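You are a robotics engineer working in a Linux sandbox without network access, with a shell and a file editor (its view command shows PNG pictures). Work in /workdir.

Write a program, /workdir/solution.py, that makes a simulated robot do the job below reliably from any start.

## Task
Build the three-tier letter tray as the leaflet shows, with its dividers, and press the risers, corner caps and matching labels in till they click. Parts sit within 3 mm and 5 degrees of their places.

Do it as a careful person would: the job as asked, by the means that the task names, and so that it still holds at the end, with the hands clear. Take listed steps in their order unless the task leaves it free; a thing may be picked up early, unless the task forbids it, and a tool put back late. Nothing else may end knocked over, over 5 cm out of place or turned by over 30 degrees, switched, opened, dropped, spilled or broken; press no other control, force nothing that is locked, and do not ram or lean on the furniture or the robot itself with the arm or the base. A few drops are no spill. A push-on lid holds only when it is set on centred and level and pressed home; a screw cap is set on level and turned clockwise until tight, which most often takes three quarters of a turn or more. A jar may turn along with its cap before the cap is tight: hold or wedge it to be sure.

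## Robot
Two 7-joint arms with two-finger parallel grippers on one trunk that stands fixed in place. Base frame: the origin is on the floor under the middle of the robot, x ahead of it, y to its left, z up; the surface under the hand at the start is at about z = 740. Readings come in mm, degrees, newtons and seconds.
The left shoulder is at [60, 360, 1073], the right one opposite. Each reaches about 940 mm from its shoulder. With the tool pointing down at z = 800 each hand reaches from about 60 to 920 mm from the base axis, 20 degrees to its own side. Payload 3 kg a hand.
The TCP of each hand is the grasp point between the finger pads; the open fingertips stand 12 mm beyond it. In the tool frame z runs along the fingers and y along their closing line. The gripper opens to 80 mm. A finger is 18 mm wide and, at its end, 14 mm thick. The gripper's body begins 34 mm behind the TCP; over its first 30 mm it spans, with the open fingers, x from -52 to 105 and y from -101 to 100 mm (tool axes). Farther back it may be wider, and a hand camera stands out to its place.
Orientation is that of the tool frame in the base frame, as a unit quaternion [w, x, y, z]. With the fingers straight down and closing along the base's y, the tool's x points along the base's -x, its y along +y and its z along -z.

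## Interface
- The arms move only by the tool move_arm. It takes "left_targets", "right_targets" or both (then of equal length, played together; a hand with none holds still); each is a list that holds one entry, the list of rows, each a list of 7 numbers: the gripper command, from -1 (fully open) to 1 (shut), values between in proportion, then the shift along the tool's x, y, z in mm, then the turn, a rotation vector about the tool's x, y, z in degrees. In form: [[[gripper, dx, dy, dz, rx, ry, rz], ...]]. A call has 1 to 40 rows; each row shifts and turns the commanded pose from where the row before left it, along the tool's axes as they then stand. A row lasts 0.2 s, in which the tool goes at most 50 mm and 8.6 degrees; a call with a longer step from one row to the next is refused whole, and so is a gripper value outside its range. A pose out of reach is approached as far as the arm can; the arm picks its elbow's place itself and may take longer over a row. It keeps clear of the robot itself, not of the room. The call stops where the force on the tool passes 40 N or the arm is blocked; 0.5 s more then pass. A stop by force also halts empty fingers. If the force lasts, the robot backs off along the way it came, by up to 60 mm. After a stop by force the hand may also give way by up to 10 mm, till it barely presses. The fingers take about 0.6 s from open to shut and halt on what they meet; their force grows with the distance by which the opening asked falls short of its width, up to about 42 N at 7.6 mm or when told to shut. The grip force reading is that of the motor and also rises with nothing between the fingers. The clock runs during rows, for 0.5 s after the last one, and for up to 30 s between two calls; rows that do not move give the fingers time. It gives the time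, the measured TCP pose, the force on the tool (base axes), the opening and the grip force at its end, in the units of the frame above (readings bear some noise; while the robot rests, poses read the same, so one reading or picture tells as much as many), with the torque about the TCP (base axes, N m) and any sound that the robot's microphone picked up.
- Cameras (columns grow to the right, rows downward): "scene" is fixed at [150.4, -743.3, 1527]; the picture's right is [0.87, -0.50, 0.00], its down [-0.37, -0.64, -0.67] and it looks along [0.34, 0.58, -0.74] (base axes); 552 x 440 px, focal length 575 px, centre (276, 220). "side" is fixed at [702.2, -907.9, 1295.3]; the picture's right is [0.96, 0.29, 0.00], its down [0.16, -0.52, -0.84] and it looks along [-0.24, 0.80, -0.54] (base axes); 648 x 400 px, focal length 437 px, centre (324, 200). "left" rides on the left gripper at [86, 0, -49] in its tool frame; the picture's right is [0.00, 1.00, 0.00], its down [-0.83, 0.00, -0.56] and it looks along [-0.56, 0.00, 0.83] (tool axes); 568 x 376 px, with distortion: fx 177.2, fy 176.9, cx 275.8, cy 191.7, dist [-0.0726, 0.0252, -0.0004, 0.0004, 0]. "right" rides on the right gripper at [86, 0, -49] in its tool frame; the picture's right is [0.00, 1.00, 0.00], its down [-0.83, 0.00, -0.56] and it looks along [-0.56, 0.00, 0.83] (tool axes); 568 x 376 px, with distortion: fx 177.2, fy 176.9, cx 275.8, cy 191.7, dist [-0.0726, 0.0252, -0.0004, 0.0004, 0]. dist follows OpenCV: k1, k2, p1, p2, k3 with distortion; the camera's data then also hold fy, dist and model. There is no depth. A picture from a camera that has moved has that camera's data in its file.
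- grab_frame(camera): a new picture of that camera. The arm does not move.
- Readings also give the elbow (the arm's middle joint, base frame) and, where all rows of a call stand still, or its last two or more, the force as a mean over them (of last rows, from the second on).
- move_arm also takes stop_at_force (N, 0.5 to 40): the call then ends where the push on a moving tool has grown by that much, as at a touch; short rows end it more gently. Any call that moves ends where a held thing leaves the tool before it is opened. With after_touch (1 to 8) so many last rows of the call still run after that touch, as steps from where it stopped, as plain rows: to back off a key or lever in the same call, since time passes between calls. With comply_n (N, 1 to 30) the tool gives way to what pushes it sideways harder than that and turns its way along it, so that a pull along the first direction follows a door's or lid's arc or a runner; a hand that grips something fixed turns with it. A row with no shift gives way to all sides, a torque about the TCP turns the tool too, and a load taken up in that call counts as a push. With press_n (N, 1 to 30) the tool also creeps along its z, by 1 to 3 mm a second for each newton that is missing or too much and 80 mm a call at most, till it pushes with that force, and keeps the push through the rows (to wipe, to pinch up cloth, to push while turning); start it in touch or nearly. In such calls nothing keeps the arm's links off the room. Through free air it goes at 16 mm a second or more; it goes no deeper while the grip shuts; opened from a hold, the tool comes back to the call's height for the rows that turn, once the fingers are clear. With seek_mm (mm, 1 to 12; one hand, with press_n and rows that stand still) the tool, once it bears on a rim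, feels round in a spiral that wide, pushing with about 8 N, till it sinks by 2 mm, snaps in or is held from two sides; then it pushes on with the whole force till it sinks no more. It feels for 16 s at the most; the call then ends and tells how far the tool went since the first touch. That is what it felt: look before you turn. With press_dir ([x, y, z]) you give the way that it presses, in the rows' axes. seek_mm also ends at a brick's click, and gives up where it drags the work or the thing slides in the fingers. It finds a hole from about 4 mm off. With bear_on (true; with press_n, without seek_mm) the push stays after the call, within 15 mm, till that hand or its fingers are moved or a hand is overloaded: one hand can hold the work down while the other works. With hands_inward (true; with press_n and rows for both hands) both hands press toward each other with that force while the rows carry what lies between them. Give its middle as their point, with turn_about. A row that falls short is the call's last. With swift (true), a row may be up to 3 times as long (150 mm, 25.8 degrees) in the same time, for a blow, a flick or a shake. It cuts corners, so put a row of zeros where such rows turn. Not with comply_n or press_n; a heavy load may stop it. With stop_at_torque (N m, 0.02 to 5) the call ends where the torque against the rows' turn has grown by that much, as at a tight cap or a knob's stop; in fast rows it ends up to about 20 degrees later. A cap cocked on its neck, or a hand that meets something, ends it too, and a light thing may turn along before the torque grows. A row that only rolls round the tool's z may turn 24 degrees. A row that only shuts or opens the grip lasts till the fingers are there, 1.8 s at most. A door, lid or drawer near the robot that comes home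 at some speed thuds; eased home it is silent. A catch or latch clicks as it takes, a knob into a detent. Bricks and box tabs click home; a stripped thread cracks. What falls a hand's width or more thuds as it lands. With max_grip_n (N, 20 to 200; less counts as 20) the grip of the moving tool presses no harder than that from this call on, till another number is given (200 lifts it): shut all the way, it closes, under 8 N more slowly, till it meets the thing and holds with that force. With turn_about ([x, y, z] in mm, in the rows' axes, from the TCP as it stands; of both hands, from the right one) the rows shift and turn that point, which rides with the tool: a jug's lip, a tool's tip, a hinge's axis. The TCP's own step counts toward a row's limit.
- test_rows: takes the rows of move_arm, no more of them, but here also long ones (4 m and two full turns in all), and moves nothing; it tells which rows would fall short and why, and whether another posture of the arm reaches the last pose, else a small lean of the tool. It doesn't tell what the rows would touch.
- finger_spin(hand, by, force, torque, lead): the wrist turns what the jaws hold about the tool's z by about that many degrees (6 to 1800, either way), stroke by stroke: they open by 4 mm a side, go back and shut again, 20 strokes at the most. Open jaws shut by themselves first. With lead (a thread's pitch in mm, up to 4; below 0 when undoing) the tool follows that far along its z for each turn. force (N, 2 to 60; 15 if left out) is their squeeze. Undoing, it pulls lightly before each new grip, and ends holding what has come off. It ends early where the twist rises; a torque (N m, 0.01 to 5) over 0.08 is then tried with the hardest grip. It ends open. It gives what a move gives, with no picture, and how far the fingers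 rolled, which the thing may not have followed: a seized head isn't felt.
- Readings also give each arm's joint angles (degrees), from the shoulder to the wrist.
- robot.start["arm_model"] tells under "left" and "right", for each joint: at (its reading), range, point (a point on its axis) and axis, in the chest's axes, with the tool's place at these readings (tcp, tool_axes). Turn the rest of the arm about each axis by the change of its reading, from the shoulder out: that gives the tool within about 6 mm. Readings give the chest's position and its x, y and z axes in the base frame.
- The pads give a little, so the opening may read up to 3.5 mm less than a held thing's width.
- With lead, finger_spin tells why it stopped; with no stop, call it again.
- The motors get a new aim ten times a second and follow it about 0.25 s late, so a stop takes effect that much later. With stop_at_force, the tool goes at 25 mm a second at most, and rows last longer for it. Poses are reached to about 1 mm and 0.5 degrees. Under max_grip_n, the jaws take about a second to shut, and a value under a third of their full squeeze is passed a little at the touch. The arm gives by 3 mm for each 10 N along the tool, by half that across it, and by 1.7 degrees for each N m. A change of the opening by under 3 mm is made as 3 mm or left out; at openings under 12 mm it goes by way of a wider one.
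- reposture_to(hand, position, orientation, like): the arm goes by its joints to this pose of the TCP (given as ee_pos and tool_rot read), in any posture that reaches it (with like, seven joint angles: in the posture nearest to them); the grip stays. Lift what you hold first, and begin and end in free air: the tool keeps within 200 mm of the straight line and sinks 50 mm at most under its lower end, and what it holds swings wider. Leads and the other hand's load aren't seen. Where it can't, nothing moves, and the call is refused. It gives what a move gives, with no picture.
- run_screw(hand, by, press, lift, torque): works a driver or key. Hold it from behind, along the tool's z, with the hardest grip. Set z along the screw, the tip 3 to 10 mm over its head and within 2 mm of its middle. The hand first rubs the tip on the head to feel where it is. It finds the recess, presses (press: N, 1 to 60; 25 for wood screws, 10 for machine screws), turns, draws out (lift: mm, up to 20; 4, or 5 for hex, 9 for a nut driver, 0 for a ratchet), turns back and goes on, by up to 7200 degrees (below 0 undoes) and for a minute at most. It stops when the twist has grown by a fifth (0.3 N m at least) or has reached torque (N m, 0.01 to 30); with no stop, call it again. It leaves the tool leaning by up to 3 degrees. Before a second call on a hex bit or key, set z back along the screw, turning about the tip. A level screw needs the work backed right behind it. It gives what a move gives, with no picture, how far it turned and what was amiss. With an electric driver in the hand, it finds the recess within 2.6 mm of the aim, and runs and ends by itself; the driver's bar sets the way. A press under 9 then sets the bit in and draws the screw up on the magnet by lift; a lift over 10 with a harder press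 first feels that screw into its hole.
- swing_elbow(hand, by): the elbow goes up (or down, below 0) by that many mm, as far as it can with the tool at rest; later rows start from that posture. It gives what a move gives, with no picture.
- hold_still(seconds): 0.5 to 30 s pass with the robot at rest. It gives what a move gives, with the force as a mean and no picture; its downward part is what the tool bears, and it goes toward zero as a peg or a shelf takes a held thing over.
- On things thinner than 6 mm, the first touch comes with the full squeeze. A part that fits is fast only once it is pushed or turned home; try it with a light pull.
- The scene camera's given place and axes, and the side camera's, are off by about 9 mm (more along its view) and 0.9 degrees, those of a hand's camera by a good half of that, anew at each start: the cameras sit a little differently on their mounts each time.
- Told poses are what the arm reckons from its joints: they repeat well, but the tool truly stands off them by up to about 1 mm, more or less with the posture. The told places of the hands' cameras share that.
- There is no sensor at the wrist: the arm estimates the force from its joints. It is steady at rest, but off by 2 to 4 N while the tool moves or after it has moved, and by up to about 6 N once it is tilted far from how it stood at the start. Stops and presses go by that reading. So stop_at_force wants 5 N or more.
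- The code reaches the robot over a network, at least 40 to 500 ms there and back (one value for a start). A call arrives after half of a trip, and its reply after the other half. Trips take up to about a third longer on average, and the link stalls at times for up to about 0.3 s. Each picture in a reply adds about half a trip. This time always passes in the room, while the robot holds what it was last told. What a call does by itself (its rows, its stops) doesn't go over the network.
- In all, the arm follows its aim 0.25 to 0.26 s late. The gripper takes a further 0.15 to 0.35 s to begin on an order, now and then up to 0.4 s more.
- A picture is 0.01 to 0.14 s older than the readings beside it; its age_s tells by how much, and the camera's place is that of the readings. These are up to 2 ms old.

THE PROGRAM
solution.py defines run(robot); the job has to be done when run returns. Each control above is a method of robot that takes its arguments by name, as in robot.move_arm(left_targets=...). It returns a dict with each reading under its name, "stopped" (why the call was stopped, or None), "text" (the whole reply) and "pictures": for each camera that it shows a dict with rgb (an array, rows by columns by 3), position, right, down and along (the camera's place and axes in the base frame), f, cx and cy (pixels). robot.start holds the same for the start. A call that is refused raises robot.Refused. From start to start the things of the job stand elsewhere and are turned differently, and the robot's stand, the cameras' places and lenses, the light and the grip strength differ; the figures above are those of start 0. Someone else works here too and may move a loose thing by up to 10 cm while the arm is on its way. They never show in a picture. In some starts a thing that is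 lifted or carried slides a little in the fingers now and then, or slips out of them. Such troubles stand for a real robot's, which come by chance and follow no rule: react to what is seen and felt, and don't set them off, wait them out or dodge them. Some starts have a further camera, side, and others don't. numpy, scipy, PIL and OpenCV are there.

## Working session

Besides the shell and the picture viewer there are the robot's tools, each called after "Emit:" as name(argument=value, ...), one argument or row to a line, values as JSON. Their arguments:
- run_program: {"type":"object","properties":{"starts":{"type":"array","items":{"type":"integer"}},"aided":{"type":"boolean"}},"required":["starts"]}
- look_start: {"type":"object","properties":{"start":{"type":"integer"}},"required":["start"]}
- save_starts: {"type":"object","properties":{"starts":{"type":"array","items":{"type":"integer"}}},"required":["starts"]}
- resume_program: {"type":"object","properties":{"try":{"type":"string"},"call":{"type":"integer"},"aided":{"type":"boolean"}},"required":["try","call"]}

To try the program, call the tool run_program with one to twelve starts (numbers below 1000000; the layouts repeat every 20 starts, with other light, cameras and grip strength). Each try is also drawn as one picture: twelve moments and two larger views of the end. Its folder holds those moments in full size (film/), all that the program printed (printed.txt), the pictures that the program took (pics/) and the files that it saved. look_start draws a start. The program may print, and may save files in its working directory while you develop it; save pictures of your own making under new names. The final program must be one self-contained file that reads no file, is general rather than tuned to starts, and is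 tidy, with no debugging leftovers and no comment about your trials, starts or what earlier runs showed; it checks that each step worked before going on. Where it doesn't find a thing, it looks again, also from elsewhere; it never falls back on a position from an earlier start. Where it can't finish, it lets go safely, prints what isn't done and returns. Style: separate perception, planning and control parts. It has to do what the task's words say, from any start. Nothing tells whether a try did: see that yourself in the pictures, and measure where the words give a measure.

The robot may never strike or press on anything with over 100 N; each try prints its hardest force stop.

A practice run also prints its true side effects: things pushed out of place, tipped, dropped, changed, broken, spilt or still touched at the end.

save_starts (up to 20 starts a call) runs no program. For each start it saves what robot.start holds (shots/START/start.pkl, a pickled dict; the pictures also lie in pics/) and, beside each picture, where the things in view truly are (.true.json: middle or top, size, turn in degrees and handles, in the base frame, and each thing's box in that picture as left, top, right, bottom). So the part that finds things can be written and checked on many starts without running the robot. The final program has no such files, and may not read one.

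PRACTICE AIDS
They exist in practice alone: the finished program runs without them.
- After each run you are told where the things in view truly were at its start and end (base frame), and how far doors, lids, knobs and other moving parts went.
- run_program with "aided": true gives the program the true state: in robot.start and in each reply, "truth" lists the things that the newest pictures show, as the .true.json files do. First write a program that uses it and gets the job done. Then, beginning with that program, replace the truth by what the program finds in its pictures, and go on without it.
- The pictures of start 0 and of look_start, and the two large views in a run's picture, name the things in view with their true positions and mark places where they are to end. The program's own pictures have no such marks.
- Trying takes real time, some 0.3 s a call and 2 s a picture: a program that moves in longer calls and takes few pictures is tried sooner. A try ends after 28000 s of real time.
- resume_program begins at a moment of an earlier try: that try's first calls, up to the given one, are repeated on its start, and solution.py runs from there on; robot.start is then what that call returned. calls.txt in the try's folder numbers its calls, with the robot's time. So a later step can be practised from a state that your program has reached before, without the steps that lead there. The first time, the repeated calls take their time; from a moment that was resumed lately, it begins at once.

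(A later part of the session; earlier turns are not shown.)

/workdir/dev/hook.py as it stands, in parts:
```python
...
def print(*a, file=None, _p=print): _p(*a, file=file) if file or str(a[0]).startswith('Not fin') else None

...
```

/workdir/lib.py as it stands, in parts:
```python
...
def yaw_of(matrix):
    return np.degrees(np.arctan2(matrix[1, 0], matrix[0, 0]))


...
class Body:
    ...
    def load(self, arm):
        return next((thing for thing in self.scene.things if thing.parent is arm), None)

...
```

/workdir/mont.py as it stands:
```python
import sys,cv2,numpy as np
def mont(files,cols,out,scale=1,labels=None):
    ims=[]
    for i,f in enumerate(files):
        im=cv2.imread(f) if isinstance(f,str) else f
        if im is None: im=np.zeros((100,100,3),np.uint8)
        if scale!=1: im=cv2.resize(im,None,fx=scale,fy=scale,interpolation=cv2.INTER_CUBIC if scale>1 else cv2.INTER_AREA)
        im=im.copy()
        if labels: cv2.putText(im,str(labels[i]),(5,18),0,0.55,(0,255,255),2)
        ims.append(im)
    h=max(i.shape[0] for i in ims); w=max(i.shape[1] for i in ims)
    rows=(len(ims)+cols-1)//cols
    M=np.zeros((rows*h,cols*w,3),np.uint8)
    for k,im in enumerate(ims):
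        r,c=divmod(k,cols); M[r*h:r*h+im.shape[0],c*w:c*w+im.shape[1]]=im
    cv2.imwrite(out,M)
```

```bash
cd /workdir && cat src/30_scene.py
```

```text
TABLE_MIDDLE, TABLE_REACH = (520.0, 0.0), (250.0, 600.0)
FIXED = 0.02                                # how far the guess is off for what cannot be otherwise
STANDING = (5, 5, 0.05, 0.1, 0.1, 2)        # how far the guess for a thing that rests at a known height may be off
INVENTORY = {"teal tray": (TRAY, 1), "orange tray": (TRAY, 1), "cream tray": (RIBBED_TRAY, 1), "rack": (RACK, 2),
             "teal label": (LABEL, 1), "orange label": (LABEL, 1), "cream label": (LABEL, 1), "riser": (RISER, 8),
             "cap": (CAP, 4), "divider": (DIVIDER, 2), "leaflet": (LEAFLET, 1), "table edge": (TABLE_EDGE, 1)}
SMALL = (RISER, CAP, LABEL, DIVIDER)


class Scene:
    """What is known of the things on the table."""

    def __init__(self):
        self.things = []
        self.bare = []              # spots on the table where nothing unknown lies

    def add(self, name, local, parent=None):
        self.things.append(Thing(name, INVENTORY[name][0], local, parent))
        return self.things[-1]

    def all(self, name):
        return [thing for thing in self.things if thing.name.endswith(name)]

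    def __getitem__(self, name):
        return self.all(name)[0]

    def copy(self):
        other = Scene()
        other.things = [copy.copy(thing) for thing in self.things]
        for thing in other.things:
            if thing.parent in self.things:
                thing.parent = other.things[self.things.index(thing.parent)]
        return other

    def missing(self):
        return [name for name, (_, count) in INVENTORY.items() for _ in range(count - len(self.all(name)))]

    def spare(self, name):
        return [thing for thing in self.all(name) if not thing.fitted]

    def strays(self):
        """The small parts that are in no rack and no seat."""
        return [t for t in self.things if t.parent is None and t.shape in SMALL]

    def stack(self):
        """The trays that are in the letter tray, from the bottom up."""
        return [thing for thing in self.family(self["teal tray"]) if thing.shape in TRAYS]

    def family(self, thing):
        """A thing with all that stands in it."""
        return [thing] + [t for child in self.things if child.parent is thing for t in self.family(child)]

    def apart_from(self, *things):
        return [(t.shape, t.pose) for t in self.things if t not in things]

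    def over_table(self, point):
        return apply(inv(self["table edge"].pose), point)[0] > 0

    def floor_under(self, point, falling=None):
        """The height at which something that falls at this point comes to rest."""
        floors = [TABLE_Z]
        for thing in self.all("tray") + self.all("rack"):
            box = thing.shape.boxes[0]
            if thing is not falling and (np.abs(apply(inv(thing.pose), (*point[:2], TABLE_Z))[:2]) < box[:2, 1]).all():
                floors.append(thing.pose[2, 3] + box[2, 1])
        return max(floors)


def best_views(views, shape, where, count):
    """The views that show most of a shape from closest by."""
    points = apply(where, shape.skin[::1 + len(shape.skin) // 40])
    merits = [view.sees(points).mean() ** 2 / norm(view.camera[:3, 3] - points.mean(0)) for view in views]
    return [views[i] for i in np.argsort(merits)[::-1][:count] if merits[i] > 0]


def colour_at(views, points):
    return np.median(np.vstack([view.colours(points) for view in views]), axis=0)


def warmth(rgb):
    """How much redder than blue a colour is, on a log scale that brightness does not change."""
    return np.log((np.maximum(rgb[..., 0], 0) + 8) / (np.maximum(rgb[..., 2], 0) + 8))


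def colour_names(colours):
    """What some trays' or labels' colours are called. Where all three are there, they are told from each other."""
    redness = [np.log((max(rgb[0], 0) + 8) / (max(rgb[1], 0) + 8)) for rgb in colours]
    ranks = np.argsort(np.argsort(redness)) if len(colours) == 3 else np.searchsorted((-0.15, 0.25), redness)
    return [("teal", "cream", "orange")[rank] for rank in ranks]


def search_table(shape, z, turn, views, count):
    """Fits of a shape that stands anywhere on the table, each with its views, best first and no two alike."""
    guess = pose((*TABLE_MIDDLE, z))
    top = shape.edges.only(shape.edges.point[:, 2] > -1)
    found = []
    for place in sweep([(level_edges(top.moved(guess), 150), views)], guess, TABLE_REACH, turn, 5.0, count):
        near = best_views(views, shape, place, 3)
        if near:
            found.append((locate([(shape, SELF)], place, near, 10, 4, (5, 5, 1.5, 0.15, 0.15, 2)), near))
    found.sort(key=lambda entry: -entry[0].merit)
    return [(fit.pose, near) for i, (fit, near) in enumerate(found)
            if fit.score > 0.4 and all(norm(fit.pose[:2, 3] - f.pose[:2, 3]) > 170 for f, _ in found[:i])]


def find_trays(scene, views):
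    floor = [(x, y, TRAY_FLOOR) for x in (-40, 0, 40) for y in (-60, 0, 60)]
    found = search_table(TRAY, TABLE_Z, 180, views, 12)[:3]
    for (where, _), colour in zip(found, colour_names([colour_at(near, apply(where, floor)) for where, near in found])):
        if not scene.all(colour + " tray"):
            scene.add(colour + " tray", levelled(where, TABLE_Z + TEAL_FEET * (colour == "teal")))


def find_racks(scene, views):
    """Add the two blocks that are darker than the table beyond their ends."""
    top = [(x, y, 0) for x in range(-150, 151, 20) for y in (-8, 8)]
    beyond = [(x, y, -RACK_SIZE[2]) for x in (-195, -180, 180, 195) for y in (-30, 0, 30)]
    for where, near in search_table(RACK, TABLE_Z + RACK_SIZE[2], 90, views, 12):
        dark = colour_at(near, apply(where, top)).sum() < 0.8 * colour_at(near, apply(where, beyond)).sum()
        apart = all(norm(thing.pose[:2, 3] - where[:2, 3]) > 120 for thing in scene.things)
        if dark and apart and len(scene.all("rack")) < 2:
            scene.add("rack", levelled(where, TABLE_Z + RACK_SIZE[2]))


def agreement(views, group, others=()):
    """The share of a group's visible edges that the views confirm."""
    matches = [match_group(view, group, others, 2) for view in views]
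    return sum(m.agreeing for m in matches) / max(sum(m.share.sum() for m in matches), 5.0)


def stands_at(scene, shape, where, views, least=0.42):
    """Whether the views show a part of this shape in just this place. Seen edge on, an empty slot looks like a plate."""
    eyes = apply(inv(where), [view.camera[:3, 3] for view in views])
    oblique = [view for view, eye in zip(views, eyes) if shape in (RISER, CAP) or abs(eye[1]) > 0.15 * norm(eye)]
    return any(Fit([(shape, SELF)], where, [view], (1.5, 1.5, 1, 0.5, 0.5, 0.5), FINE,
                   [(t.shape, t.pose) for t in scene.all("rack") + scene.all("tray")]).merit > least
               for view in best_views(oblique or views, shape, where, 2))


def rack_seats(row):
    """What a rack with its holes in this row has seats for, and where."""
    return ([(RISER if x < 50 else CAP, pose((x, row, 0))) for x in RACK_HOLES]
            + [(DIVIDER, pose((RACK_DIVIDER, -row, -RACK_DEPTH)))]
            + [(LABEL, pose((x, -row, -RACK_DEPTH))) for x in RACK_LABELS])


def empty_seats(scene, rack):
    return [(shape, seat) for shape, seat in rack_seats(rack.row)
            if all(norm(t.local[:3, 3] - seat[:3, 3]) > 10 for t in scene.family(rack)[1:])]


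def find_rack_contents(scene, views):
    """Tell which way round the racks stand, and which of their seats hold a riser, a divider or a label."""
    labels = []
    for rack in scene.all("rack"):
        near = best_views(views, RACK, rack.pose, 4)
        ways = itertools.product((rack.pose, rack.pose @ pose(yaw=180)), (-RACK_ROW, RACK_ROW))
        rack.pose, rack.row = max(ways, key=lambda way: agreement(
            near, [(shape, way[0] @ seat) for shape, seat in rack_seats(way[1]) if shape is not CAP], [(RACK, way[0])]))
        for shape, seat in rack_seats(rack.row):
            if shape is LABEL and stands_at(scene, shape, rack.pose @ seat, near):
                labels.append((label_colour(rack.pose @ seat, best_views(near, shape, rack.pose @ seat, 3)), seat, rack))
            elif shape in (RISER, DIVIDER) and stands_at(scene, shape, rack.pose @ seat, near):
                scene.add("riser" if shape is RISER else "divider", seat, rack)
    for name, (_, seat, rack) in zip(colour_names([colour for colour, _, _ in labels]), labels):
        scene.add(name + " label", seat, rack)


def find_leaflet(scene, views):
    middle = np.mean([rack.pose[:2, 3] for rack in scene.all("rack")], axis=0)
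    guess = pose((middle[0] + 260, middle[1], TABLE_Z)) @ twist([0, 0, 0, 0, LEAFLET_LEAN, 0])
    near = blind_to_known(scene, best_views(views, LEAFLET, guess, 6))
    low = LEAFLET.edges.point[:, 2] < 2
    sides = LEAFLET.edges.only(np.flatnonzero(~low)[::3])
    fits = [Fit([(LEAFLET, SELF)], place @ pose(shift), near, (10, 10, 1, 0.1, 1, 2), COARSE)
            for place in sweep([(LEAFLET.edges.only(low).moved(guess), near)], guess, (110, 240), 35, 4.0, 8)
            for shift in best_shifts([(view, sides.moved(place), place) for view in near], (0, 200, 0), 3.0, 2)]
    best = max(fits, key=lambda fit: fit.merit)
    if best.score > 0.6:
        scene.add("leaflet", best.pose)


def find_table_edge(scene, views):
    guess = pose((260, 0, TABLE_Z))
    edges = level_edges(TABLE_EDGE.edges.moved(guess), 100)
    scene.add("table edge", sweep([(edges, [view]) for view in views], guess, (80, 1), 3, 3.0, 1)[0])


def masked_mean(values, mask, radii, cell):
    """The mean of the unmasked values in a ring about each cell, and the share of the ring that is unmasked."""
    reach = int(radii[1] / cell)
    distance = cell * np.hypot(*np.mgrid[-reach:reach + 1, -reach:reach + 1])
    ring = ((distance >= radii[0]) & (distance <= radii[1])).astype(np.float32)
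    share, total = (cv2.filter2D(a.astype(np.float32), -1, ring / ring.sum()) for a in (mask, values * mask))
    return total / np.maximum(share, 1e-3), share


def brown_spots(scene, views, middle, reach, count, cell=2.0):
    """Places that the views show as a small spot of warmer colour than what is around it, clearest first."""
    blockers = [(t.shape, t.pose, 2.0) for t in scene.things if t.shape not in (RACK, RISER, CAP)]
    xs, ys = (np.arange(m - r, m + r + 1, cell) for m, r in zip(middle, np.broadcast_to(reach, 2)))
    grid = np.stack(np.meshgrid(xs, ys, middle[2:], indexing="ij"), -1)[:, :, 0]
    total, weight = np.zeros(grid.shape[:2]), np.full(grid.shape[:2], 0.02)
    for view in views:
        eye = view.camera[:3, 3]
        distance = norm(grid - eye)
        seen = distance < 480
        behind = grid + (grid - eye) * 10 / (eye[2] - grid[..., 2:])
        seen[seen] = view.sees(behind[seen], blockers, hand_margin=3)
        warm = np.minimum(warmth(view.sample(view.project(grid))), 1.2)
        inner, inner_share = masked_mean(warm, seen, (0, 6.5), cell)
        outer, outer_share = masked_mean(warm, seen, (14, 20), cell)
        trust = (inner_share > 0.7) * (outer_share > 0.3) * (250 / distance) ** 4
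        total += trust * (inner - outer)
        weight += trust
    contrast = total / weight
    peaks = highest_peaks(contrast * (contrast == maximum_filter(contrast, int(16 / cell))), count)
    return [grid[tuple(peak)] for peak in peaks if contrast[tuple(peak)] > 0.35 and scene.over_table(grid[tuple(peak)])
            and all(norm(cap.middle - grid[tuple(peak)]) > 18 for cap in scene.all("cap"))]


def refit(scene, thing, views, reach=8.0, support=0):
    """Whether a thing, with all that stands in it, is near its known pose. If so, that pose is brought up to date."""
    family, frame = scene.family(thing), pose(thing.pose[:3, 3])
    members = [(t.shape, inv(frame) @ t.pose) for t in family]
    if thing.shape is RACK:
        members += [(HOLE, inv(frame) @ thing.pose @ seat) for shape, seat in empty_seats(scene, thing)
                    if shape in (RISER, CAP)]
    fit = locate(members, frame, views, reach, 3.0, STANDING, scene.apart_from(*family))
    found = fit.score > 0.5 and fit.support > support
    if found:
        thing.root.pose = levelled(fit.pose, frame[2, 3]) @ inv(frame) @ thing.root.pose
    return found


def find_moved(scene, thing, views):
    """Whether a tray or a rack is found within a hand's length of its known pose."""
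    root, start = thing.root, thing.root.pose
    on_root = inv(start) @ thing.pose
    edges = level_edges(thing.shape.edges.moved(thing.pose), 150)
    for place in sweep([(edges, views)], thing.pose, 130, 90 if thing.shape in TRAYS else 45, 4.0, 6):
        root.pose = place @ inv(on_root)
        if refit(scene, thing, views, support=150):
            return True
    root.pose = start
    return False


def calibrate_on(scene, views):
    """Refine a camera's mount from the trays and racks that several of its views show."""
    things = scene.all("tray") + scene.all("rack")
    heights = [thing.pose[2, 3] for thing in things]
    sightings = [(thing, [view for view in views if norm(view.camera[:3, 3] - thing.pose[:3, 3]) < 450
                          and view.sees(apply(thing.pose, thing.shape.skin[::20])).mean() > 0.6]) for thing in things]
    mount = calibrate(views, [sighting for sighting in sightings if len(sighting[1]) > 1])
    for thing, z in zip(things, heights):
        thing.pose = levelled(thing.pose, z)
    return mount


def between_pads(shape, held):
    local = apply(held, shape.skin)
    return ((np.abs(local[:, :2]) < (PAD_X + 2, 30)).all(1) & (local[:, 2] < PAD_TIP)).any()


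def fit_in_hand(part, guess, view, others, play):
    """Fit a held part near a guess, which may be off by play: mm across and along the sight, and degrees."""
    x, _, z = apply(inv(view.tool) @ guess, part.shape.middle) - view.mount[:3, 3]
    frame = view.tool @ pitched(np.degrees(np.arctan2(x, z)))
    frame[:3, 3] = part.parent.pose[:3, 3]
    fit = Fit([(part.shape, inv(frame) @ guess)], frame, [view], play, FINE, others)
    return fit, fit.pose @ inv(frame) @ guess


def at_likely_distance(part, where, view):
    """One view hardly tells how far off a small part is: it has stayed near where it was, or has slid straight down."""
    if part.shape not in (RISER, CAP, LABEL):
        return where
    pinched = (inv(part.local) @ PINCH)[:3, 3]
    moved = apply(where, pinched) - apply(part.pose, pinched)
    sight = apply(where, part.shape.middle) - view.camera[:3, 3]
    weights = np.array([1, 1, 0.05 if norm(np.cross(moved, sight)) > 1.5 * norm(sight) else 1])
    return shifted(where, -sight * (moved @ (weights * sight)) / (sight @ (weights * sight)))


def refit_held(scene, part, view):
    """Whether a part shows in the fingers, and where. The pads leave it free to slide down and to turn between them."""
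    others = scene.apart_from(part)
    aside, sag = (0.2, 3.0) if part.shape in TRAYS else (FIXED, FIXED)
    best, where = fit_in_hand(part, part.pose, view, others, (
        1, aside, 1 if part.shape is DIVIDER else 2, sag, 0.3 if part.shape in (CAP, LABEL) else 1.5, aside))
    to_beat = 1.15 * best.merit
    plumb = view.tool @ pitched(np.degrees(np.arctan2(-view.tool[2, 0], -view.tool[2, 2])))
    for turn in (0, -6, 6, -12, 12, -20, 20, -30, 30, -42, 42, -55, 55):
        if best.score > (0.8 if abs(turn) < 30 else 0.55):
            break
        slid = shifted(view.tool, 18 * plumb[:3, 2]) @ PINCH @ pitched(turn) @ inv(PINCH) @ part.local
        edges = visible_edges(view, [(part.shape, slid)], ())
        edges = edges.only(slice(None, None, 1 + len(edges.point) // 80))
        for shift in best_shifts([(view, edges, plumb)], (3, 0, 22), 1.0, 2 if turn else 4):
            guess = shifted(slid, plumb[:3, :3] @ shift)
            if between_pads(part.shape, inv(view.tool) @ guess):
                fit, found = fit_in_hand(part, guess, view, others, (1, aside, 1, sag, 2 if turn else 0.5, aside))
                merit = fit.merit * (0.9 - abs(turn) / 250 if turn else 1)
                if merit > to_beat:
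                    best, where, to_beat = fit, found, merit
    if best.score > 0.4:
        part.pose = at_likely_distance(part, where, view)
    return best.score > 0.4


def seems_upside_down(scene, riser, view):
    """Whether a held riser shows better with its long pin where the short one was thought to be."""
    scores = [fit_in_hand(riser, way, view, scene.apart_from(riser), np.ones(6))[0].score
              for way in (riser.pose, end_for_end(RISER, riser.pose))]
    return scores[1] > scores[0]


class BrownPatch:
    """The part of a picture round a cap, split into what is brown and what is not."""

    ZOOM, HALF = 3, 36
    HULLS = [np.vstack([Edges.ring((0, 0, z), r - 0.2, step=r / 4).point for z, r in profile])
             for profile in (CAP.profile[1:4], CAP.profile[4:-1])]

    def __init__(self, view, near, others):
        self.view, self.corner = view, view.project(near) - self.HALF
        steps = np.arange(2 * self.HALF * self.ZOOM) / self.ZOOM
        pixels = self.corner + np.stack(np.meshgrid(steps, steps), -1)
        colours = cv2.GaussianBlur(view.sample(pixels), (0, 0), 1.5)
        coarse = pixels[1::self.ZOOM, 1::self.ZOOM]
        at_cap, beyond = (view.on_level(coarse.reshape(-1, 2), z) for z in (near[2], near[2] - 8))
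        open_to_view = (view.sees(at_cap, [(s, p, 0.5) for s, p in others]) & (norm(at_cap - near) < 24)
                        & view.sees(beyond, [(s, p, 1.5) for s, p in others if s not in (RACK, RISER, LEAFLET)]))
        self.valid = np.kron(open_to_view.reshape(coarse.shape[:2]), np.ones((self.ZOOM, self.ZOOM), bool))
        warm = warmth(colours)
        plain, brown = np.percentile(warm[self.valid], (35, 95)) if self.valid.any() else (0, 0)
        self.brown = self.valid & (warm > plain + max(0.25, 0.6 * (brown - plain)))

    def overlap(self, where):
        """How many cells are both brown and covered by a cap at this pose, and how many are either."""
        drawn = np.zeros(self.brown.shape, np.uint8)
        for hull in self.HULLS:
            pixels = (self.view.project(apply(where, hull)) - self.corner) * self.ZOOM
            cv2.fillConvexPoly(drawn, cv2.convexHull(np.rint(16 * pixels).astype(np.int32)), 1, shift=4)
        drawn = (drawn > 0) & self.valid
        return np.count_nonzero(drawn & self.brown), np.count_nonzero(drawn | self.brown)


def fit_cap(scene, cap, views):
    """How well the views show a stray cap near its known place, by its colour and its edges, and how it rests.

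    If it is sure how the cap rests, it can only have rolled, and most likely it has not.
    """
    near, others = np.r_[cap.middle[:2], scene.floor_under(cap.middle) + 10], scene.apart_from(cap)
    patches = [BrownPatch(view, near, others) for view in views]
    seen = [p.view.on_level(p.corner + np.argwhere(p.brown)[:, ::-1] / p.ZOOM, near[2]) for p in patches]
    middle = np.median(np.vstack(seen + [near[None]]), axis=0)[:2]

    def placed(values, rest):
        return shifted(pose(yaw=6 * values[2]) @ rest, (*values[:2], 0))

    def misfit(values, rest):
        both, either = np.sum([patch.overlap(placed(values, rest)) for patch in patches], axis=0)
        return 1 - both / max(either, 500)

    def refined(start, rest):
        rolls = 10 < tilt_of(rest) < 170
        found = minimize(misfit, start, (rest,), "Nelder-Mead", options=dict(
            initial_simplex=start + np.r_[np.zeros((1, 3)), 2 * np.eye(3)], xatol=0.1, fatol=0.002))
        where = placed(found.x * (1, 1, rolls), rest)
        frame = pose(apply(where, CAP.middle))
        fit = Fit([(CAP, inv(frame) @ where)], frame, views, (1, 1, 0.1, 0.1, 0.1, 8 if rolls else 0.1), FINE, others)
        return (1 - found.fun + fit.score) / 2, fit.pose @ inv(frame) @ where

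    results = []
    if cap.sure:
        merit, where = refined(np.r_[cap.middle[:2], 0], shifted(cap.pose, (*-cap.middle[:2], 0)))
        results.append((merit + 0.1, where))
    for tilt in CAP_RESTS:
        if not cap.sure or abs(tilt - tilt_of(cap.pose)) < 10:
            rest = resting(CAP, pitched(tilt), (-3 * np.sin(np.radians(tilt)), 0), scene.floor_under(middle))
            starts = [np.r_[middle, turn / 6] for turn in (range(0, 360, 20) if tilt % 180 else [0])]
            results += [refined(start, rest) for start in sorted(starts, key=lambda values: misfit(values, rest))[:5]]
    return best_of(results)


def find_caps(scene, views):
    """Add the caps: those in the racks' holes, and strays that want a closer look."""
    for spot in brown_spots(scene, views, (*TABLE_MIDDLE, TABLE_Z + 19), (280, 560), 4):
        holes = [(seat, rack) for rack in scene.all("rack") for shape, seat in empty_seats(scene, rack)
                 if shape is CAP and norm((rack.pose @ seat)[:2, 3] - spot[:2]) < 7]
        scene.add("cap", *(holes[0] if holes else [pose((*spot[:2], TABLE_Z + CAP_PIN))])).sure = bool(holes)


def blind_to_known(scene, views, *but):
    """The views with all that is known left out of them, down to the empty holes and slots of the racks."""
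    seats = [(HOLE, rack.pose @ seat) if shape in (RISER, CAP) else (shape, rack.pose @ at_height(seat, -shape.high[2]))
             for rack in scene.all("rack") for shape, seat in empty_seats(scene, rack)]
    return [view.without(scene.apart_from(*but) + seats) for view in views]


def fallen_turns(shape, cell):
    """How a fallen riser, label or divider may be turned: on a face, or on an edge and against something."""
    def angles(first, last, lever):
        return np.linspace(first, last, 1 + int(np.ceil(np.radians(last - first) * lever / (1.6 * cell))))

    if shape is RISER:
        tilts, lever = [pitched(angle) for angle in angles(0, 180, 25)], 25
    else:
        lever, flat = shape.high[0], twist([0, 0, 0, 90, 0, 0])
        tilts = [twist([0, 0, 0, angle, 0, 0]) for angle in angles(0, 90, shape.middle[2])]
        tilts += [pitched(angle) @ flat for angle in angles(0, 90 if shape is LABEL else 30, lever)[1:]]
    return [pose(yaw=yaw) @ tilt for tilt in tilts for yaw in angles(0, 360, lever)[1:]]


def squared(shape, where):
    """A pose turned the shortest way till the shape would rest on a face, on an end or on its round side."""
    axis = where[:3, np.abs(where[2, :3]).argmax()]
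    if shape is RISER and abs(where[2, 2]) < 0.7:
        axis = UP - where[2, 2] * where[:3, 2]
    return nudged(where, [0, 0, 0, *Rotation.align_vectors([UP], [axis * np.sign(axis[2])])[0].as_rotvec(degrees=True)])


def fit_freely(scene, part, views, guess, reaches=(4, 3, 2, 2, 1.5, 1.5)):
    """How well the views show a fallen part near a guess, and its pose. It rests squarely or else leans on something."""
    shape, others = TOPPLED_TRAY if part.shape in TRAYS else part.shape, scene.apart_from(part)

    def fitted(where, spread, leans):
        frame = pose(apply(where, shape.middle))
        fit = Fit([(shape, inv(frame) @ where)], frame, views, spread, reaches, others)
        where = fit.pose @ inv(frame) @ where
        whole = sum(Match(view, own_edges(view, shape, where), 1.5).share.sum() for view in views)
        gap = min(other.distance(apply(inv(place) @ where, shape.skin)) for other, place in others)
        odd = min(gap, lowest(shape, where) - TABLE_Z) < -3.5 or leans and gap > 4
        merit = (1.3 * fit.score - 0.3) * np.sqrt(fit.support / max(fit.score, 0.01) / whole)
        return merit * scene.over_table(frame[:3, 3]) * (0.6 if odd else 0.85 if leans else 1), where

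    results = [fitted(guess, (4, 4, 3, 6, 6, 6), True)]
    for start in (guess, results[0][1]):
        middle, square = apply(start, shape.middle), squared(shape, start)
        floor = scene.floor_under(middle, part)
        if norm(difference(square, start)) < 15:
            merit, where = fitted(resting(shape, square, middle[:2], floor), (3, 3, 0.5, 0.1, 0.1, 5), False)
            results.append((merit, raised(where, floor - lowest(shape, where))))
    return best_of(results)


def best_of(results):
    return max(results, key=lambda result: result[0])


def fit_fallen(scene, part, views):
    """How well close views show a stray riser, label or divider near its known place, and its pose."""
    shape, blanked = part.shape, blind_to_known(scene, views, part)
    floor, cell = scene.floor_under(part.middle), 3.0 if shape is DIVIDER else 2.0
    heights = (TABLE_Z, TABLE_Z + 14) if floor < TABLE_Z + 20 else (floor, floor + 4)
    guesses = tumble(shape, fallen_turns(shape, cell), blanked, part.middle, 30, heights, cell, 6)
    merit, where = best_of(fit_freely(scene, part, blanked, guess) for guess in guesses)
    ways = [fit_freely(scene, part, blanked, way) for way in (where, end_for_end(shape, where))]
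    if shape is LABEL:
        merit, where = max(ways, key=lambda way: way[0] * lettering(way[1], views))
        return merit * (colour_names([label_colour(where, views)])[0] in part.name), where
    likely = UP if shape is DIVIDER else 0.1 * part.handled * part.pose[:3, 2]
    merit, where = max(ways, key=lambda way: way[0] + way[1][:3, 2] @ likely)
    return merit, where @ pose(yaw=np.degrees(np.arctan2(-where[2, 1], -where[2, 0])) * (shape is RISER))


def lettering(where, views):
    """How much a label's brightness varies along the line where its lettering is if it is this way up."""
    total = 0
    for view in views:
        face = LABEL_SIZE[1] / 2 * np.sign(apply(inv(where), view.camera[:3, 3])[1])
        lines = apply(where, [[(x, face, z) for x in np.arange(-16, 16.1, 0.7)] for z in (16, 18, 20)])
        total += np.log(np.maximum(view.sample(view.project(lines)).sum(2), 1)).std(1).mean()
    return total


def label_colour(where, views):
    """The colour of that bare side of a label which is uppermost."""
    _, y, z = where[2, :3]
    bare = (0, LABEL_SIZE[2] * (z > 0)) if abs(z) > abs(y) else (LABEL_SIZE[1] / 2 * np.sign(y), 5)
    return colour_at(views, apply(where, [(x, *bare) for x in range(-20, 21, 5)]))


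def find_loose_tray(scene, tray, views):
    """Whether a tray that is not in the stack is found near its known place. It may lie aslant or lean on other things."""
    blanked, slopes = blind_to_known(scene, views, tray), range(-96, 97, 8)
    turns = [twist([0, 0, 0, x, y, 0]) @ pose(yaw=yaw_of(tray.pose) + yaw)
             for x, y, yaw in itertools.product(slopes, slopes, range(-42, 43, 7)) if np.hypot(x, y) < 100]
    guesses = []
    for rough in tumble(TOPPLED_TRAY, turns, blanked, tray.middle, 140, (TABLE_Z, TABLE_Z + 100), 8.0, 4):
        turns = [nudged(rough, [0, 0, 0, *turn]) for turn in itertools.product((-6, -3, 0, 3, 6), repeat=3)]
        guesses += tumble(TOPPLED_TRAY, turns, blanked, apply(rough, tray.shape.middle), 15,
                          lowest(tray.shape, rough) + np.array([-20, 20]), 3.0, 1)
    last, tray.pose = tray.pose, levelled(tray.pose, TABLE_Z)
    if find_moved(scene, tray, views):
        guesses.append(tray.pose)
    _, where = best_of(fit_freely(scene, tray, blanked, guess, COARSE) for guess in guesses)
    merit, where = fit_freely(scene, tray, blanked, where)
    tray.pose = where if merit > 0.3 else last
    return merit > 0.3


def sits_level(scene, tray, view):
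    """Whether a tray has come down on all four of its risers."""
    fit = Fit([(tray.shape, SELF)], tray.pose, [view], (2, 2, 4, 3, 3, 1), COARSE, scene.apart_from(tray))
    corners = [(*corner, TRAY_HEIGHT) for corner in CORNERS]
    return fit.score > 0.5 and (apply(fit.pose, corners) - apply(tray.pose, corners))[:, 2].max() < 4


def likely_places(scene, part, views):
    """Poses near which the views suggest that a lost part lies, likeliest first. Most do not go far."""
    stands = [t for t in scene.all("rack") + scene.all("tray") if scene.floor_under(t.middle) > TABLE_Z + 8]
    areas = {round(scene.floor_under(t.middle)): (t.middle[:2] if t.shape in TRAYS else TABLE_MIDDLE,
                                                  130 if t.shape in TRAYS else (250, 300)) for t in stands}
    areas[TABLE_Z + 2] = (TABLE_MIDDLE, (280, 580))
    if part.shape is CAP:
        return [pose(spot) for floor, (middle, reach) in sorted(areas.items(), reverse=True)
                for spot in brown_spots(scene, views, (*middle, floor + 15), reach, 8)
                if abs(scene.floor_under(spot) - floor) < 5]
    blanked, found = blind_to_known(scene, views, part), []
    for floor, (middle, reach) in areas.items():
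        for guess in tumble(part.shape, fallen_turns(part.shape, 4.0), blanked, middle, reach, (floor, floor), 4.0, 12):
            near = best_views(blanked, part.shape, guess, 3)
            if near and abs(scene.floor_under(apply(guess, part.shape.middle)) - floor) < 15:
                found.append(fit_freely(scene, part, near, guess, FINE))
    found.sort(key=lambda result: -result[0] - 0.15 * (norm((result[1] - part.pose)[:2, 3]) < 90))
    middles = [apply(where, part.shape.middle) for _, where in found]
    return [where for i, (_, where) in enumerate(found) if all(norm(middles[i] - m) > 35 for m in middles[:i])]


def bare_spots(scene, views):
    """Places on the table where the views show nothing but known things."""
    xs, ys = np.arange(310.0, 641, 5), np.arange(-520.0, 521, 5)
    busy = np.max([view.edge_grid(xs, ys, TABLE_Z).max(0) for view in blind_to_known(scene, views)], axis=0)
    busy = cv2.blur((busy > 128).astype(np.float32), (15, 15))
    return [np.array([xs[i], ys[j]]) for i in range(6, len(xs) - 6, 4) for j in range(6, len(ys) - 6, 4)
            if busy[i, j] < 0.15]
```

```bash
cd /workdir && cat src/55_lookout.py
```

```text
# ====================================================================== looking about

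# Where a camera looks from: x, y (to the arm's own side), z, the tool's yaw (likewise) and the opening.
TOUR = [(470, 450, 1060, 0, 80), (430, 230, 1060, 0, 30), (490, 90, 1050, -90, 80),
        (540, 190, 990, 0, 50), (350, 190, 990, 0, 80)]
SECOND_TOUR = [(380, 400, 1000, -30, 80), (560, 370, 1000, 20, 50), (450, 290, 970, -90, 80),
               (560, 60, 1010, -20, 80), (370, 30, 1010, -40, 30)]

FAINT = 0.75                # a part that shows this clearly will do if no better one is found


class Lookout:
    """Takes the hands' cameras where they are needed and keeps the scene up to date."""

    def __init__(self, body):
        self.body, self.scene = body, body.scene

    def view_from(self, arm, tool):
        self.body.travel(arm, self.body.obstacles(arm).clear_height(arm.side, tool, 80))
        arm.move(arm.tool)
        return arm.look()

    def free_arms(self):
        return [arm for arm in self.body.arms.values() if not self.body.load(arm)]

    def tour(self, stops):
        """Views of the whole table, by side."""
        views = {}
        for arm in self.free_arms():
            self.body.free(arm.side)
            side, views[arm.side] = SIDES[arm.side], []
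            for x, y, z, yaw, arm.asked_opening in stops:
                views[arm.side].append(self.view_from(arm, viewpoint((x, y * side, z), yaw * side)))
        return views

    def overlook(self, point):
        """Three views of the table round a point."""
        arm = self.body.free(min(self.free_arms(), key=lambda a: norm(shoulder(a.side) - point)).side)
        arm.asked_opening, side = 80, SIDES[arm.side]
        return [self.view_from(arm, viewpoint((np.clip(point[0] + dx, 350, 560),
                                               side * np.clip(side * point[1] + dy, -150, 480), z), yaw * side))
                for dx, dy, z, yaw in ((-50, -40, 1060, 0), (20, 60, 1040, -80), (50, -20, 1020, -20))]

    def survey(self):
        """Calibrate the cameras and find everything."""
        for arm in self.body.arms.values():
            self.body.stand_aside(arm)
        views = {side: [] for side in SIDES}
        for stops in (TOUR, SECOND_TOUR):
            for side, new in self.tour(stops).items():
                if not views[side]:
                    self.body.arms[side].mount = find_mount(new)
                views[side] += new
            self.take_stock(views)
            if not self.scene.missing():
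                break
        for name in self.scene.missing():
            if INVENTORY[name][0] not in SMALL:
                raise Lost(f"the {name} is not to be found")
        self.scene.bare = bare_spots(self.scene, views["left"] + views["right"])

    def take_stock(self, views):
        """Find everything afresh: the large things roughly, by them how the cameras sit, and then all of it exactly."""
        scene, everywhere = self.scene, views["left"] + views["right"]
        for _ in range(2):
            scene.things.clear()
            find_trays(scene, everywhere)
            find_racks(scene, everywhere)
            for side, arm in self.body.arms.items():
                arm.mount = calibrate_on(scene, views[side])
        find_table_edge(scene, everywhere)
        find_rack_contents(scene, everywhere)
        if len(scene.all("rack")) == 2:
            find_leaflet(scene, everywhere)
        if all(INVENTORY[name][0] in SMALL for name in scene.missing()):
            find_caps(scene, everywhere)
            for cap in scene.strays():
                with contextlib.suppress(Trouble):
                    if self.inspect(cap) < 1:
                        scene.things.remove(cap)

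    def widening_views(self, point):
        """Views of the place round a point, then of the whole table, then of the whole table from elsewhere."""
        yield self.overlook(point)
        for stops in (TOUR, SECOND_TOUR):
            yield sum(self.tour(stops).values(), [])

    def relocate(self, thing):
        """Find a tray or a rack again that is no longer where it was."""
        find = find_loose_tray if thing.shape in TRAYS and thing not in self.scene.stack() else find_moved
        thing.sure = any(find(self.scene, thing, views) for views in self.widening_views(thing.middle))
        if not thing.sure:
            raise Lost(f"the {thing.name} is not to be found")

    def inspect(self, part):
        """Look at a small part from close by and note how it rests. Give how clearly it shows: from 1 on it is sure."""
        def reachable(side, tool):
            return self.body.arms[side].can_follow([at_height(tool, max(tool[2, 3], 980)), tool])

        views, clearness, part.sure = [], 0, False
        for side, tool in close_viewpoints(self.scene, part, reachable):
            arm = self.body.free(side)
            arm.asked_opening = 80
            views.append(self.view_from(arm, tool))
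        if views and part.parent is not None:
            refit(self.scene, part.parent, views)
            clearness = all(stands_at(self.scene, part.shape, part.pose, [view]) for view in views)
        elif views:
            merit, where = (fit_cap if part.shape is CAP else fit_fallen)(self.scene, part, views)
            clearness = merit / (0.6 if part.shape is CAP else 0.45)
            if clearness > FAINT:
                part.pose = where
        part.sure = clearness >= 1
        return clearness

    def look_for(self, name, last, steps):
        """Find a small part, last seen near a point, and add it to the scene. It may also have dropped into a seat."""
        scene, shape, tried = self.scene, INVENTORY[name][0], []
        for width, views in enumerate(self.widening_views(last)):
            self.check_stands(views)
            seats = [(rack, seat) for rack in scene.all("rack") for kind, seat in empty_seats(scene, rack) if kind is shape]
            seats += [(scene[s.tray], raised(s.seat, 1)) for s in steps if (s.name, s.tray) == (name, steps[0].tray)]
            places = likely_places(scene, Thing(name, shape, pose(last)), views)[:4]
            spots = np.array([last] + [apply(where, shape.middle) for where in places])[:, :2]
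            seats = [(stand, seat) for stand, seat in seats
                     if (width == 2 or norm((stand.pose @ seat)[:2, 3] - spots).min() < 30)
                     and stands_at(scene, shape, stand.pose @ seat, views, 0.3)]
            for stand, where in seats + [(None, where) for where in places]:
                part = Thing(name, shape, where, stand)
                if all(norm(part.middle - other.middle) > 20 for _, other in tried if other.parent is stand):
                    with contextlib.suppress(OutOfReach):
                        tried.append((self.inspect(part), part))
                    if part.sure:
                        return scene.things.append(part)
        clearness, part = best_of(tried + [(0, None)])
        if clearness > FAINT:
            part.sure = True
            scene.things.append(part)

    def check_stands(self, views):
        """Bring the poses of the trays and racks that these views show up to date."""
        for thing in self.scene.all("tray") + self.scene.all("rack"):
            if not any(t.parent is thing for t in self.scene.all("tray")):
                near = best_views(views, thing.shape, thing.pose, 2)
                if near and near[0].sees(apply(thing.pose, thing.shape.wires[::9])).mean() > 0.7:
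                    if not refit(self.scene, thing, near):
                        find_moved(self.scene, thing, near)

    def catch_up(self, steps):
        """Look again for whatever is not sure to be where it was, large things first, and for what the next step lacks."""
        for thing in sorted(self.scene.things, key=lambda thing: thing.shape in SMALL):
            if not thing.sure and thing.shape in SMALL:
                self.scene.things.remove(thing)
                self.look_for(thing.name, thing.middle, steps)
            elif not thing.sure:
                self.relocate(thing)
        if not self.scene.spare(steps[0].name):
            self.look_for(steps[0].name, np.array([*TABLE_MIDDLE, TABLE_Z]), steps)
        if not self.scene.spare(steps[0].name):
            raise Lost(f"the {steps[0].name} is not to be found")

    def confirm(self, arm, part):
        """Look at a part from just over its hold; give whether it is there, and bring its pose up to date."""
        view = arm.look()
        if part.shape is CAP and part.parent is None:
            merit, where = fit_cap(self.scene, part, [view])
            part.sure = merit > 0.7
            if part.sure:
                part.pose = where
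        elif part.shape in TRAYS and tilt_of(part.pose) > 3:
            merit, where = fit_freely(self.scene, part, [view], part.pose, COARSE)
            part.sure = merit > 0.3
            if part.sure:
                part.pose = where
        elif part.parent is None or part.shape in TRAYS:
            part.sure = refit(self.scene, part, [view])
        elif refit(self.scene, part.parent, [view]):
            part.sure = stands_at(self.scene, part.shape, part.pose, [view], 0.3)
        else:
            part.parent.sure = False
            return False
        return part.sure
```

```bash
cd /workdir && cat dbg.py | head -60; cat > t90.py <<'E'
import pickle, glob, numpy as np
from lib import *
d='runs/034_start461'
for f in sorted(glob.glob(d+'/v*.pkl'))[:40]:
    v=pickle.load(open(f,'rb'))
    tr=[t for t in (v['truth'] or []) if 'orange letter' in str(t)]
    sc=[(p[:3,3].round(),round(yaw_of(p))) for n,p,_,_ in v['scene'] if n=='orange tray']
    print(v['call'],v['side'],v['tool'][:3,3].round(),[ (t.get('middle'),t.get('turn')) for t in tr] ,sc,v['by'][-4:-2])
E
python t90.py
```

```text
from lib import *
import pickle
from mont import mont
np.set_printoptions(precision=2,suppress=True,linewidth=170)
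def load(f): return pickle.load(open(f,'rb'))
def draw(view,matches,sc=3,crop=None):
    im=cv2.resize(np.ascontiguousarray(view.image.astype(np.uint8)[:,:,::-1]),None,fx=sc,fy=sc,interpolation=cv2.INTER_CUBIC)
    for m in matches:
        for p,o,c in zip(m.pixel,m.offset,m.contrast):
            cv2.circle(im,tuple(np.round(((p+.5)*sc-.5)*16).astype(int)),14,(0,255,0) if abs(o)<.7 and c>6 else (255,0,255),-1,cv2.LINE_AA,4)
    if crop=='auto':
        p=np.vstack([m.pixel for m in matches]);lo=np.maximum(p.min(0)-10,0);hi=p.max(0)+10;crop=(*lo.astype(int),*hi.astype(int))
    if crop: im=im[int(crop[1]*sc):int(crop[3]*sc),int(crop[0]*sc):int(crop[2]*sc)]
    return im
def V(r):
    if 'tool' in r: return View(r['pic'],r['tool'][:3,3],r['open'],r['mount'])
    v=View(r['pic'],(0,0,0),r['open'],r['mount']); o=np.array(r['offset']); al=NOMINAL_MOUNT[:3,2]*(-o[2]/0.8268)
    v.tool[:3,3]=np.array(r['pic']['position'])-(o-al*(-1,1,-1))-v.tool[:3,:3]@(NOMINAL_MOUNT[:3,3]+al); return v
def crop_at(v,p,r=30,sc=4,matches=()):
    px=v.project(np.array(p,float)).astype(int); x0,y0=np.clip(px-r,0,(568-2*r,376-2*r))
    return draw(v,matches,sc,(x0,y0,x0+2*r,y0+2*r))
def scene_of(L):
    sc=Scene()
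    for n,p,par,row in L: t=sc.add(n,p); t.row=row
    for t,(n,p,par,row) in zip(sc.things,L):
        if par is not None: t.attach(sc.things[par])
    if not sc.all('table edge') and sc.all('rack'): sc.add('table edge',pose((240 if sc['rack'].middle[0]<480 else 290,0,740)))
    return sc
def state_scene(f):
    st=load(f); scene=Scene()
    for n, local, par, row, fitted, sure in st['things']:
        t = scene.add(n, local); t.row, t.fitted, t.sure = row, fitted, sure
    for t, e in zip(scene.things, st['things']): t.parent = None if e[2] is None else scene.things[e[2]]
    if not scene.all('table edge'): scene.add('table edge',pose((240 if scene['rack'].middle[0]<480 else 290,0,740)))
    scene.bare = st['bare']; return scene, STEPS[len(STEPS) - st['steps']:]
7 left [534. 450. 985.] [(None, None)] [] ['survey', 'tour']
10 left [494. 230. 986.] [(None, None)] [] ['survey', 'tour']
13 left [489.  26. 976.] [(None, None)] [] ['survey', 'tour']
16 left [603. 190. 915.] [(None, None)] [] ['survey', 'tour']
19 left [415. 190. 915.] [(None, None)] [] ['survey', 'tour']
24 right [ 534. -449.  986.] [(None, None)] [] ['survey', 'tour']
27 right [ 494. -230.  985.] [(None, None)] [] ['survey', 'tour']
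30 right [491. -26. 975.] [(None, None)] [] ['survey', 'tour']
33 right [ 603. -190.  916.] [(None, None)] [] ['survey', 'tour']
36 right [ 415. -191.  915.] [(None, None)] [] ['survey', 'tour']
41 right [ 369. -248.  781.] [(None, None)] [(array([471., 444., 740.]), -110)] ['take_stock', 'inspect']
44 right [ 322. -276.  782.] [(None, None)] [(array([471., 444., 740.]), -110)] ['take_stock', 'inspect']
51 left [473. 321. 782.] [(None, None)] [(array([471., 444., 740.]), -110)] ['take_stock', 'inspect']
54 left [400. 303. 783.] [(None, None)] [(array([471., 444., 740.]), -110)] ['take_stock', 'inspect']
61 right [566. -80. 782.] [(None, None)] [(array([471., 444., 740.]), -110)] ['take_stock', 'inspect']
64 right [ 515. -177.  822.] [(None, None)] [(array([471., 444., 740.]), -110)] ['take_stock', 'inspect']
69 left [436. 367. 926.] [(None, None)] [(array([471., 444., 740.]), -110)] ['survey', 'tour']
72 left [620. 392. 925.] [(None, None)] [(array([471., 444., 740.]), -110)] ['survey', 'tour']
75 left [451. 226. 895.] [(None, None)] [(array([471., 444., 740.]), -110)] ['survey', 'tour']
78 left [620.  38. 935.] [(None, None)] [(array([471., 444., 740.]), -110)] ['survey', 'tour']
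81 left [419. -12. 936.] [(None, None)] [(array([471., 444., 740.]), -110)] ['survey', 'tour']
86 right [ 436. -367.  927.] [(None, None)] [(array([471., 444., 740.]), -110)] ['survey', 'tour']
89 right [ 620. -393.  926.] [(None, None)] [(array([471., 444., 740.]), -110)] ['survey', 'tour']
92 right [ 450. -225.  896.] [(None, None)] [(array([471., 444., 740.]), -110)] ['survey', 'tour']
95 right [621. -39. 935.] [(None, None)] [(array([471., 444., 740.]), -110)] ['survey', 'tour']
98 right [420.  12. 936.] [(None, None)] [(array([471., 444., 740.]), -110)] ['survey', 'tour']
103 right [ 370. -246.  782.] [(None, None)] [(array([461., 386., 740.]), 73)] ['take_stock', 'inspect']
106 right [ 324. -273.  781.] [(None, None)] [(array([461., 386., 740.]), 73)] ['take_stock', 'inspect']
113 left [401. 305. 781.] [(None, None)] [(array([461., 386., 740.]), 73)] ['take_stock', 'inspect']
116 left [429. 268. 822.] [(None, None)] [(array([461., 386., 740.]), 73)] ['take_stock', 'inspect']
123 right [568. -80. 782.] [(None, None)] [(array([461., 386., 740.]), 73)] ['take_stock', 'inspect']
126 right [ 514. -176.  822.] [(None, None)] [(array([461., 386., 740.]), 73)] ['take_stock', 'inspect']
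131 right [515. -78. 790.] [(None, None)] [(array([461., 386., 740.]), 73)] ['pick', 'reach_for']
148 right [ 366. -335.  782.] [(None, None)] [(array([461., 386., 740.]), 73)] ['set_down', 'inspect']
151 right [ 345. -290.  783.] [(None, None)] [(array([461., 386., 740.]), 73)] ['set_down', 'inspect']
156 left [324. 172. 805.] [(None, None)] [(array([461., 386., 740.]), 73)] ['pick', 'reach_for']
164 left [592. 108. 840.] [(None, None)] [(array([461., 386., 740.]), 73)] ['do', 'insert']
175 left [594. 108. 825.] [(None, None)] [(array([461., 386., 740.]), 73)] ['build', 'do']
180 right [ 475. -133.  805.] [(None, None)] [(array([461., 386., 740.]), 73)] ['pick', 'reach_for']
188 right [592. -68. 839.] [(None, None)] [(array([461., 386., 740.]), 73)] ['do', 'insert']
```

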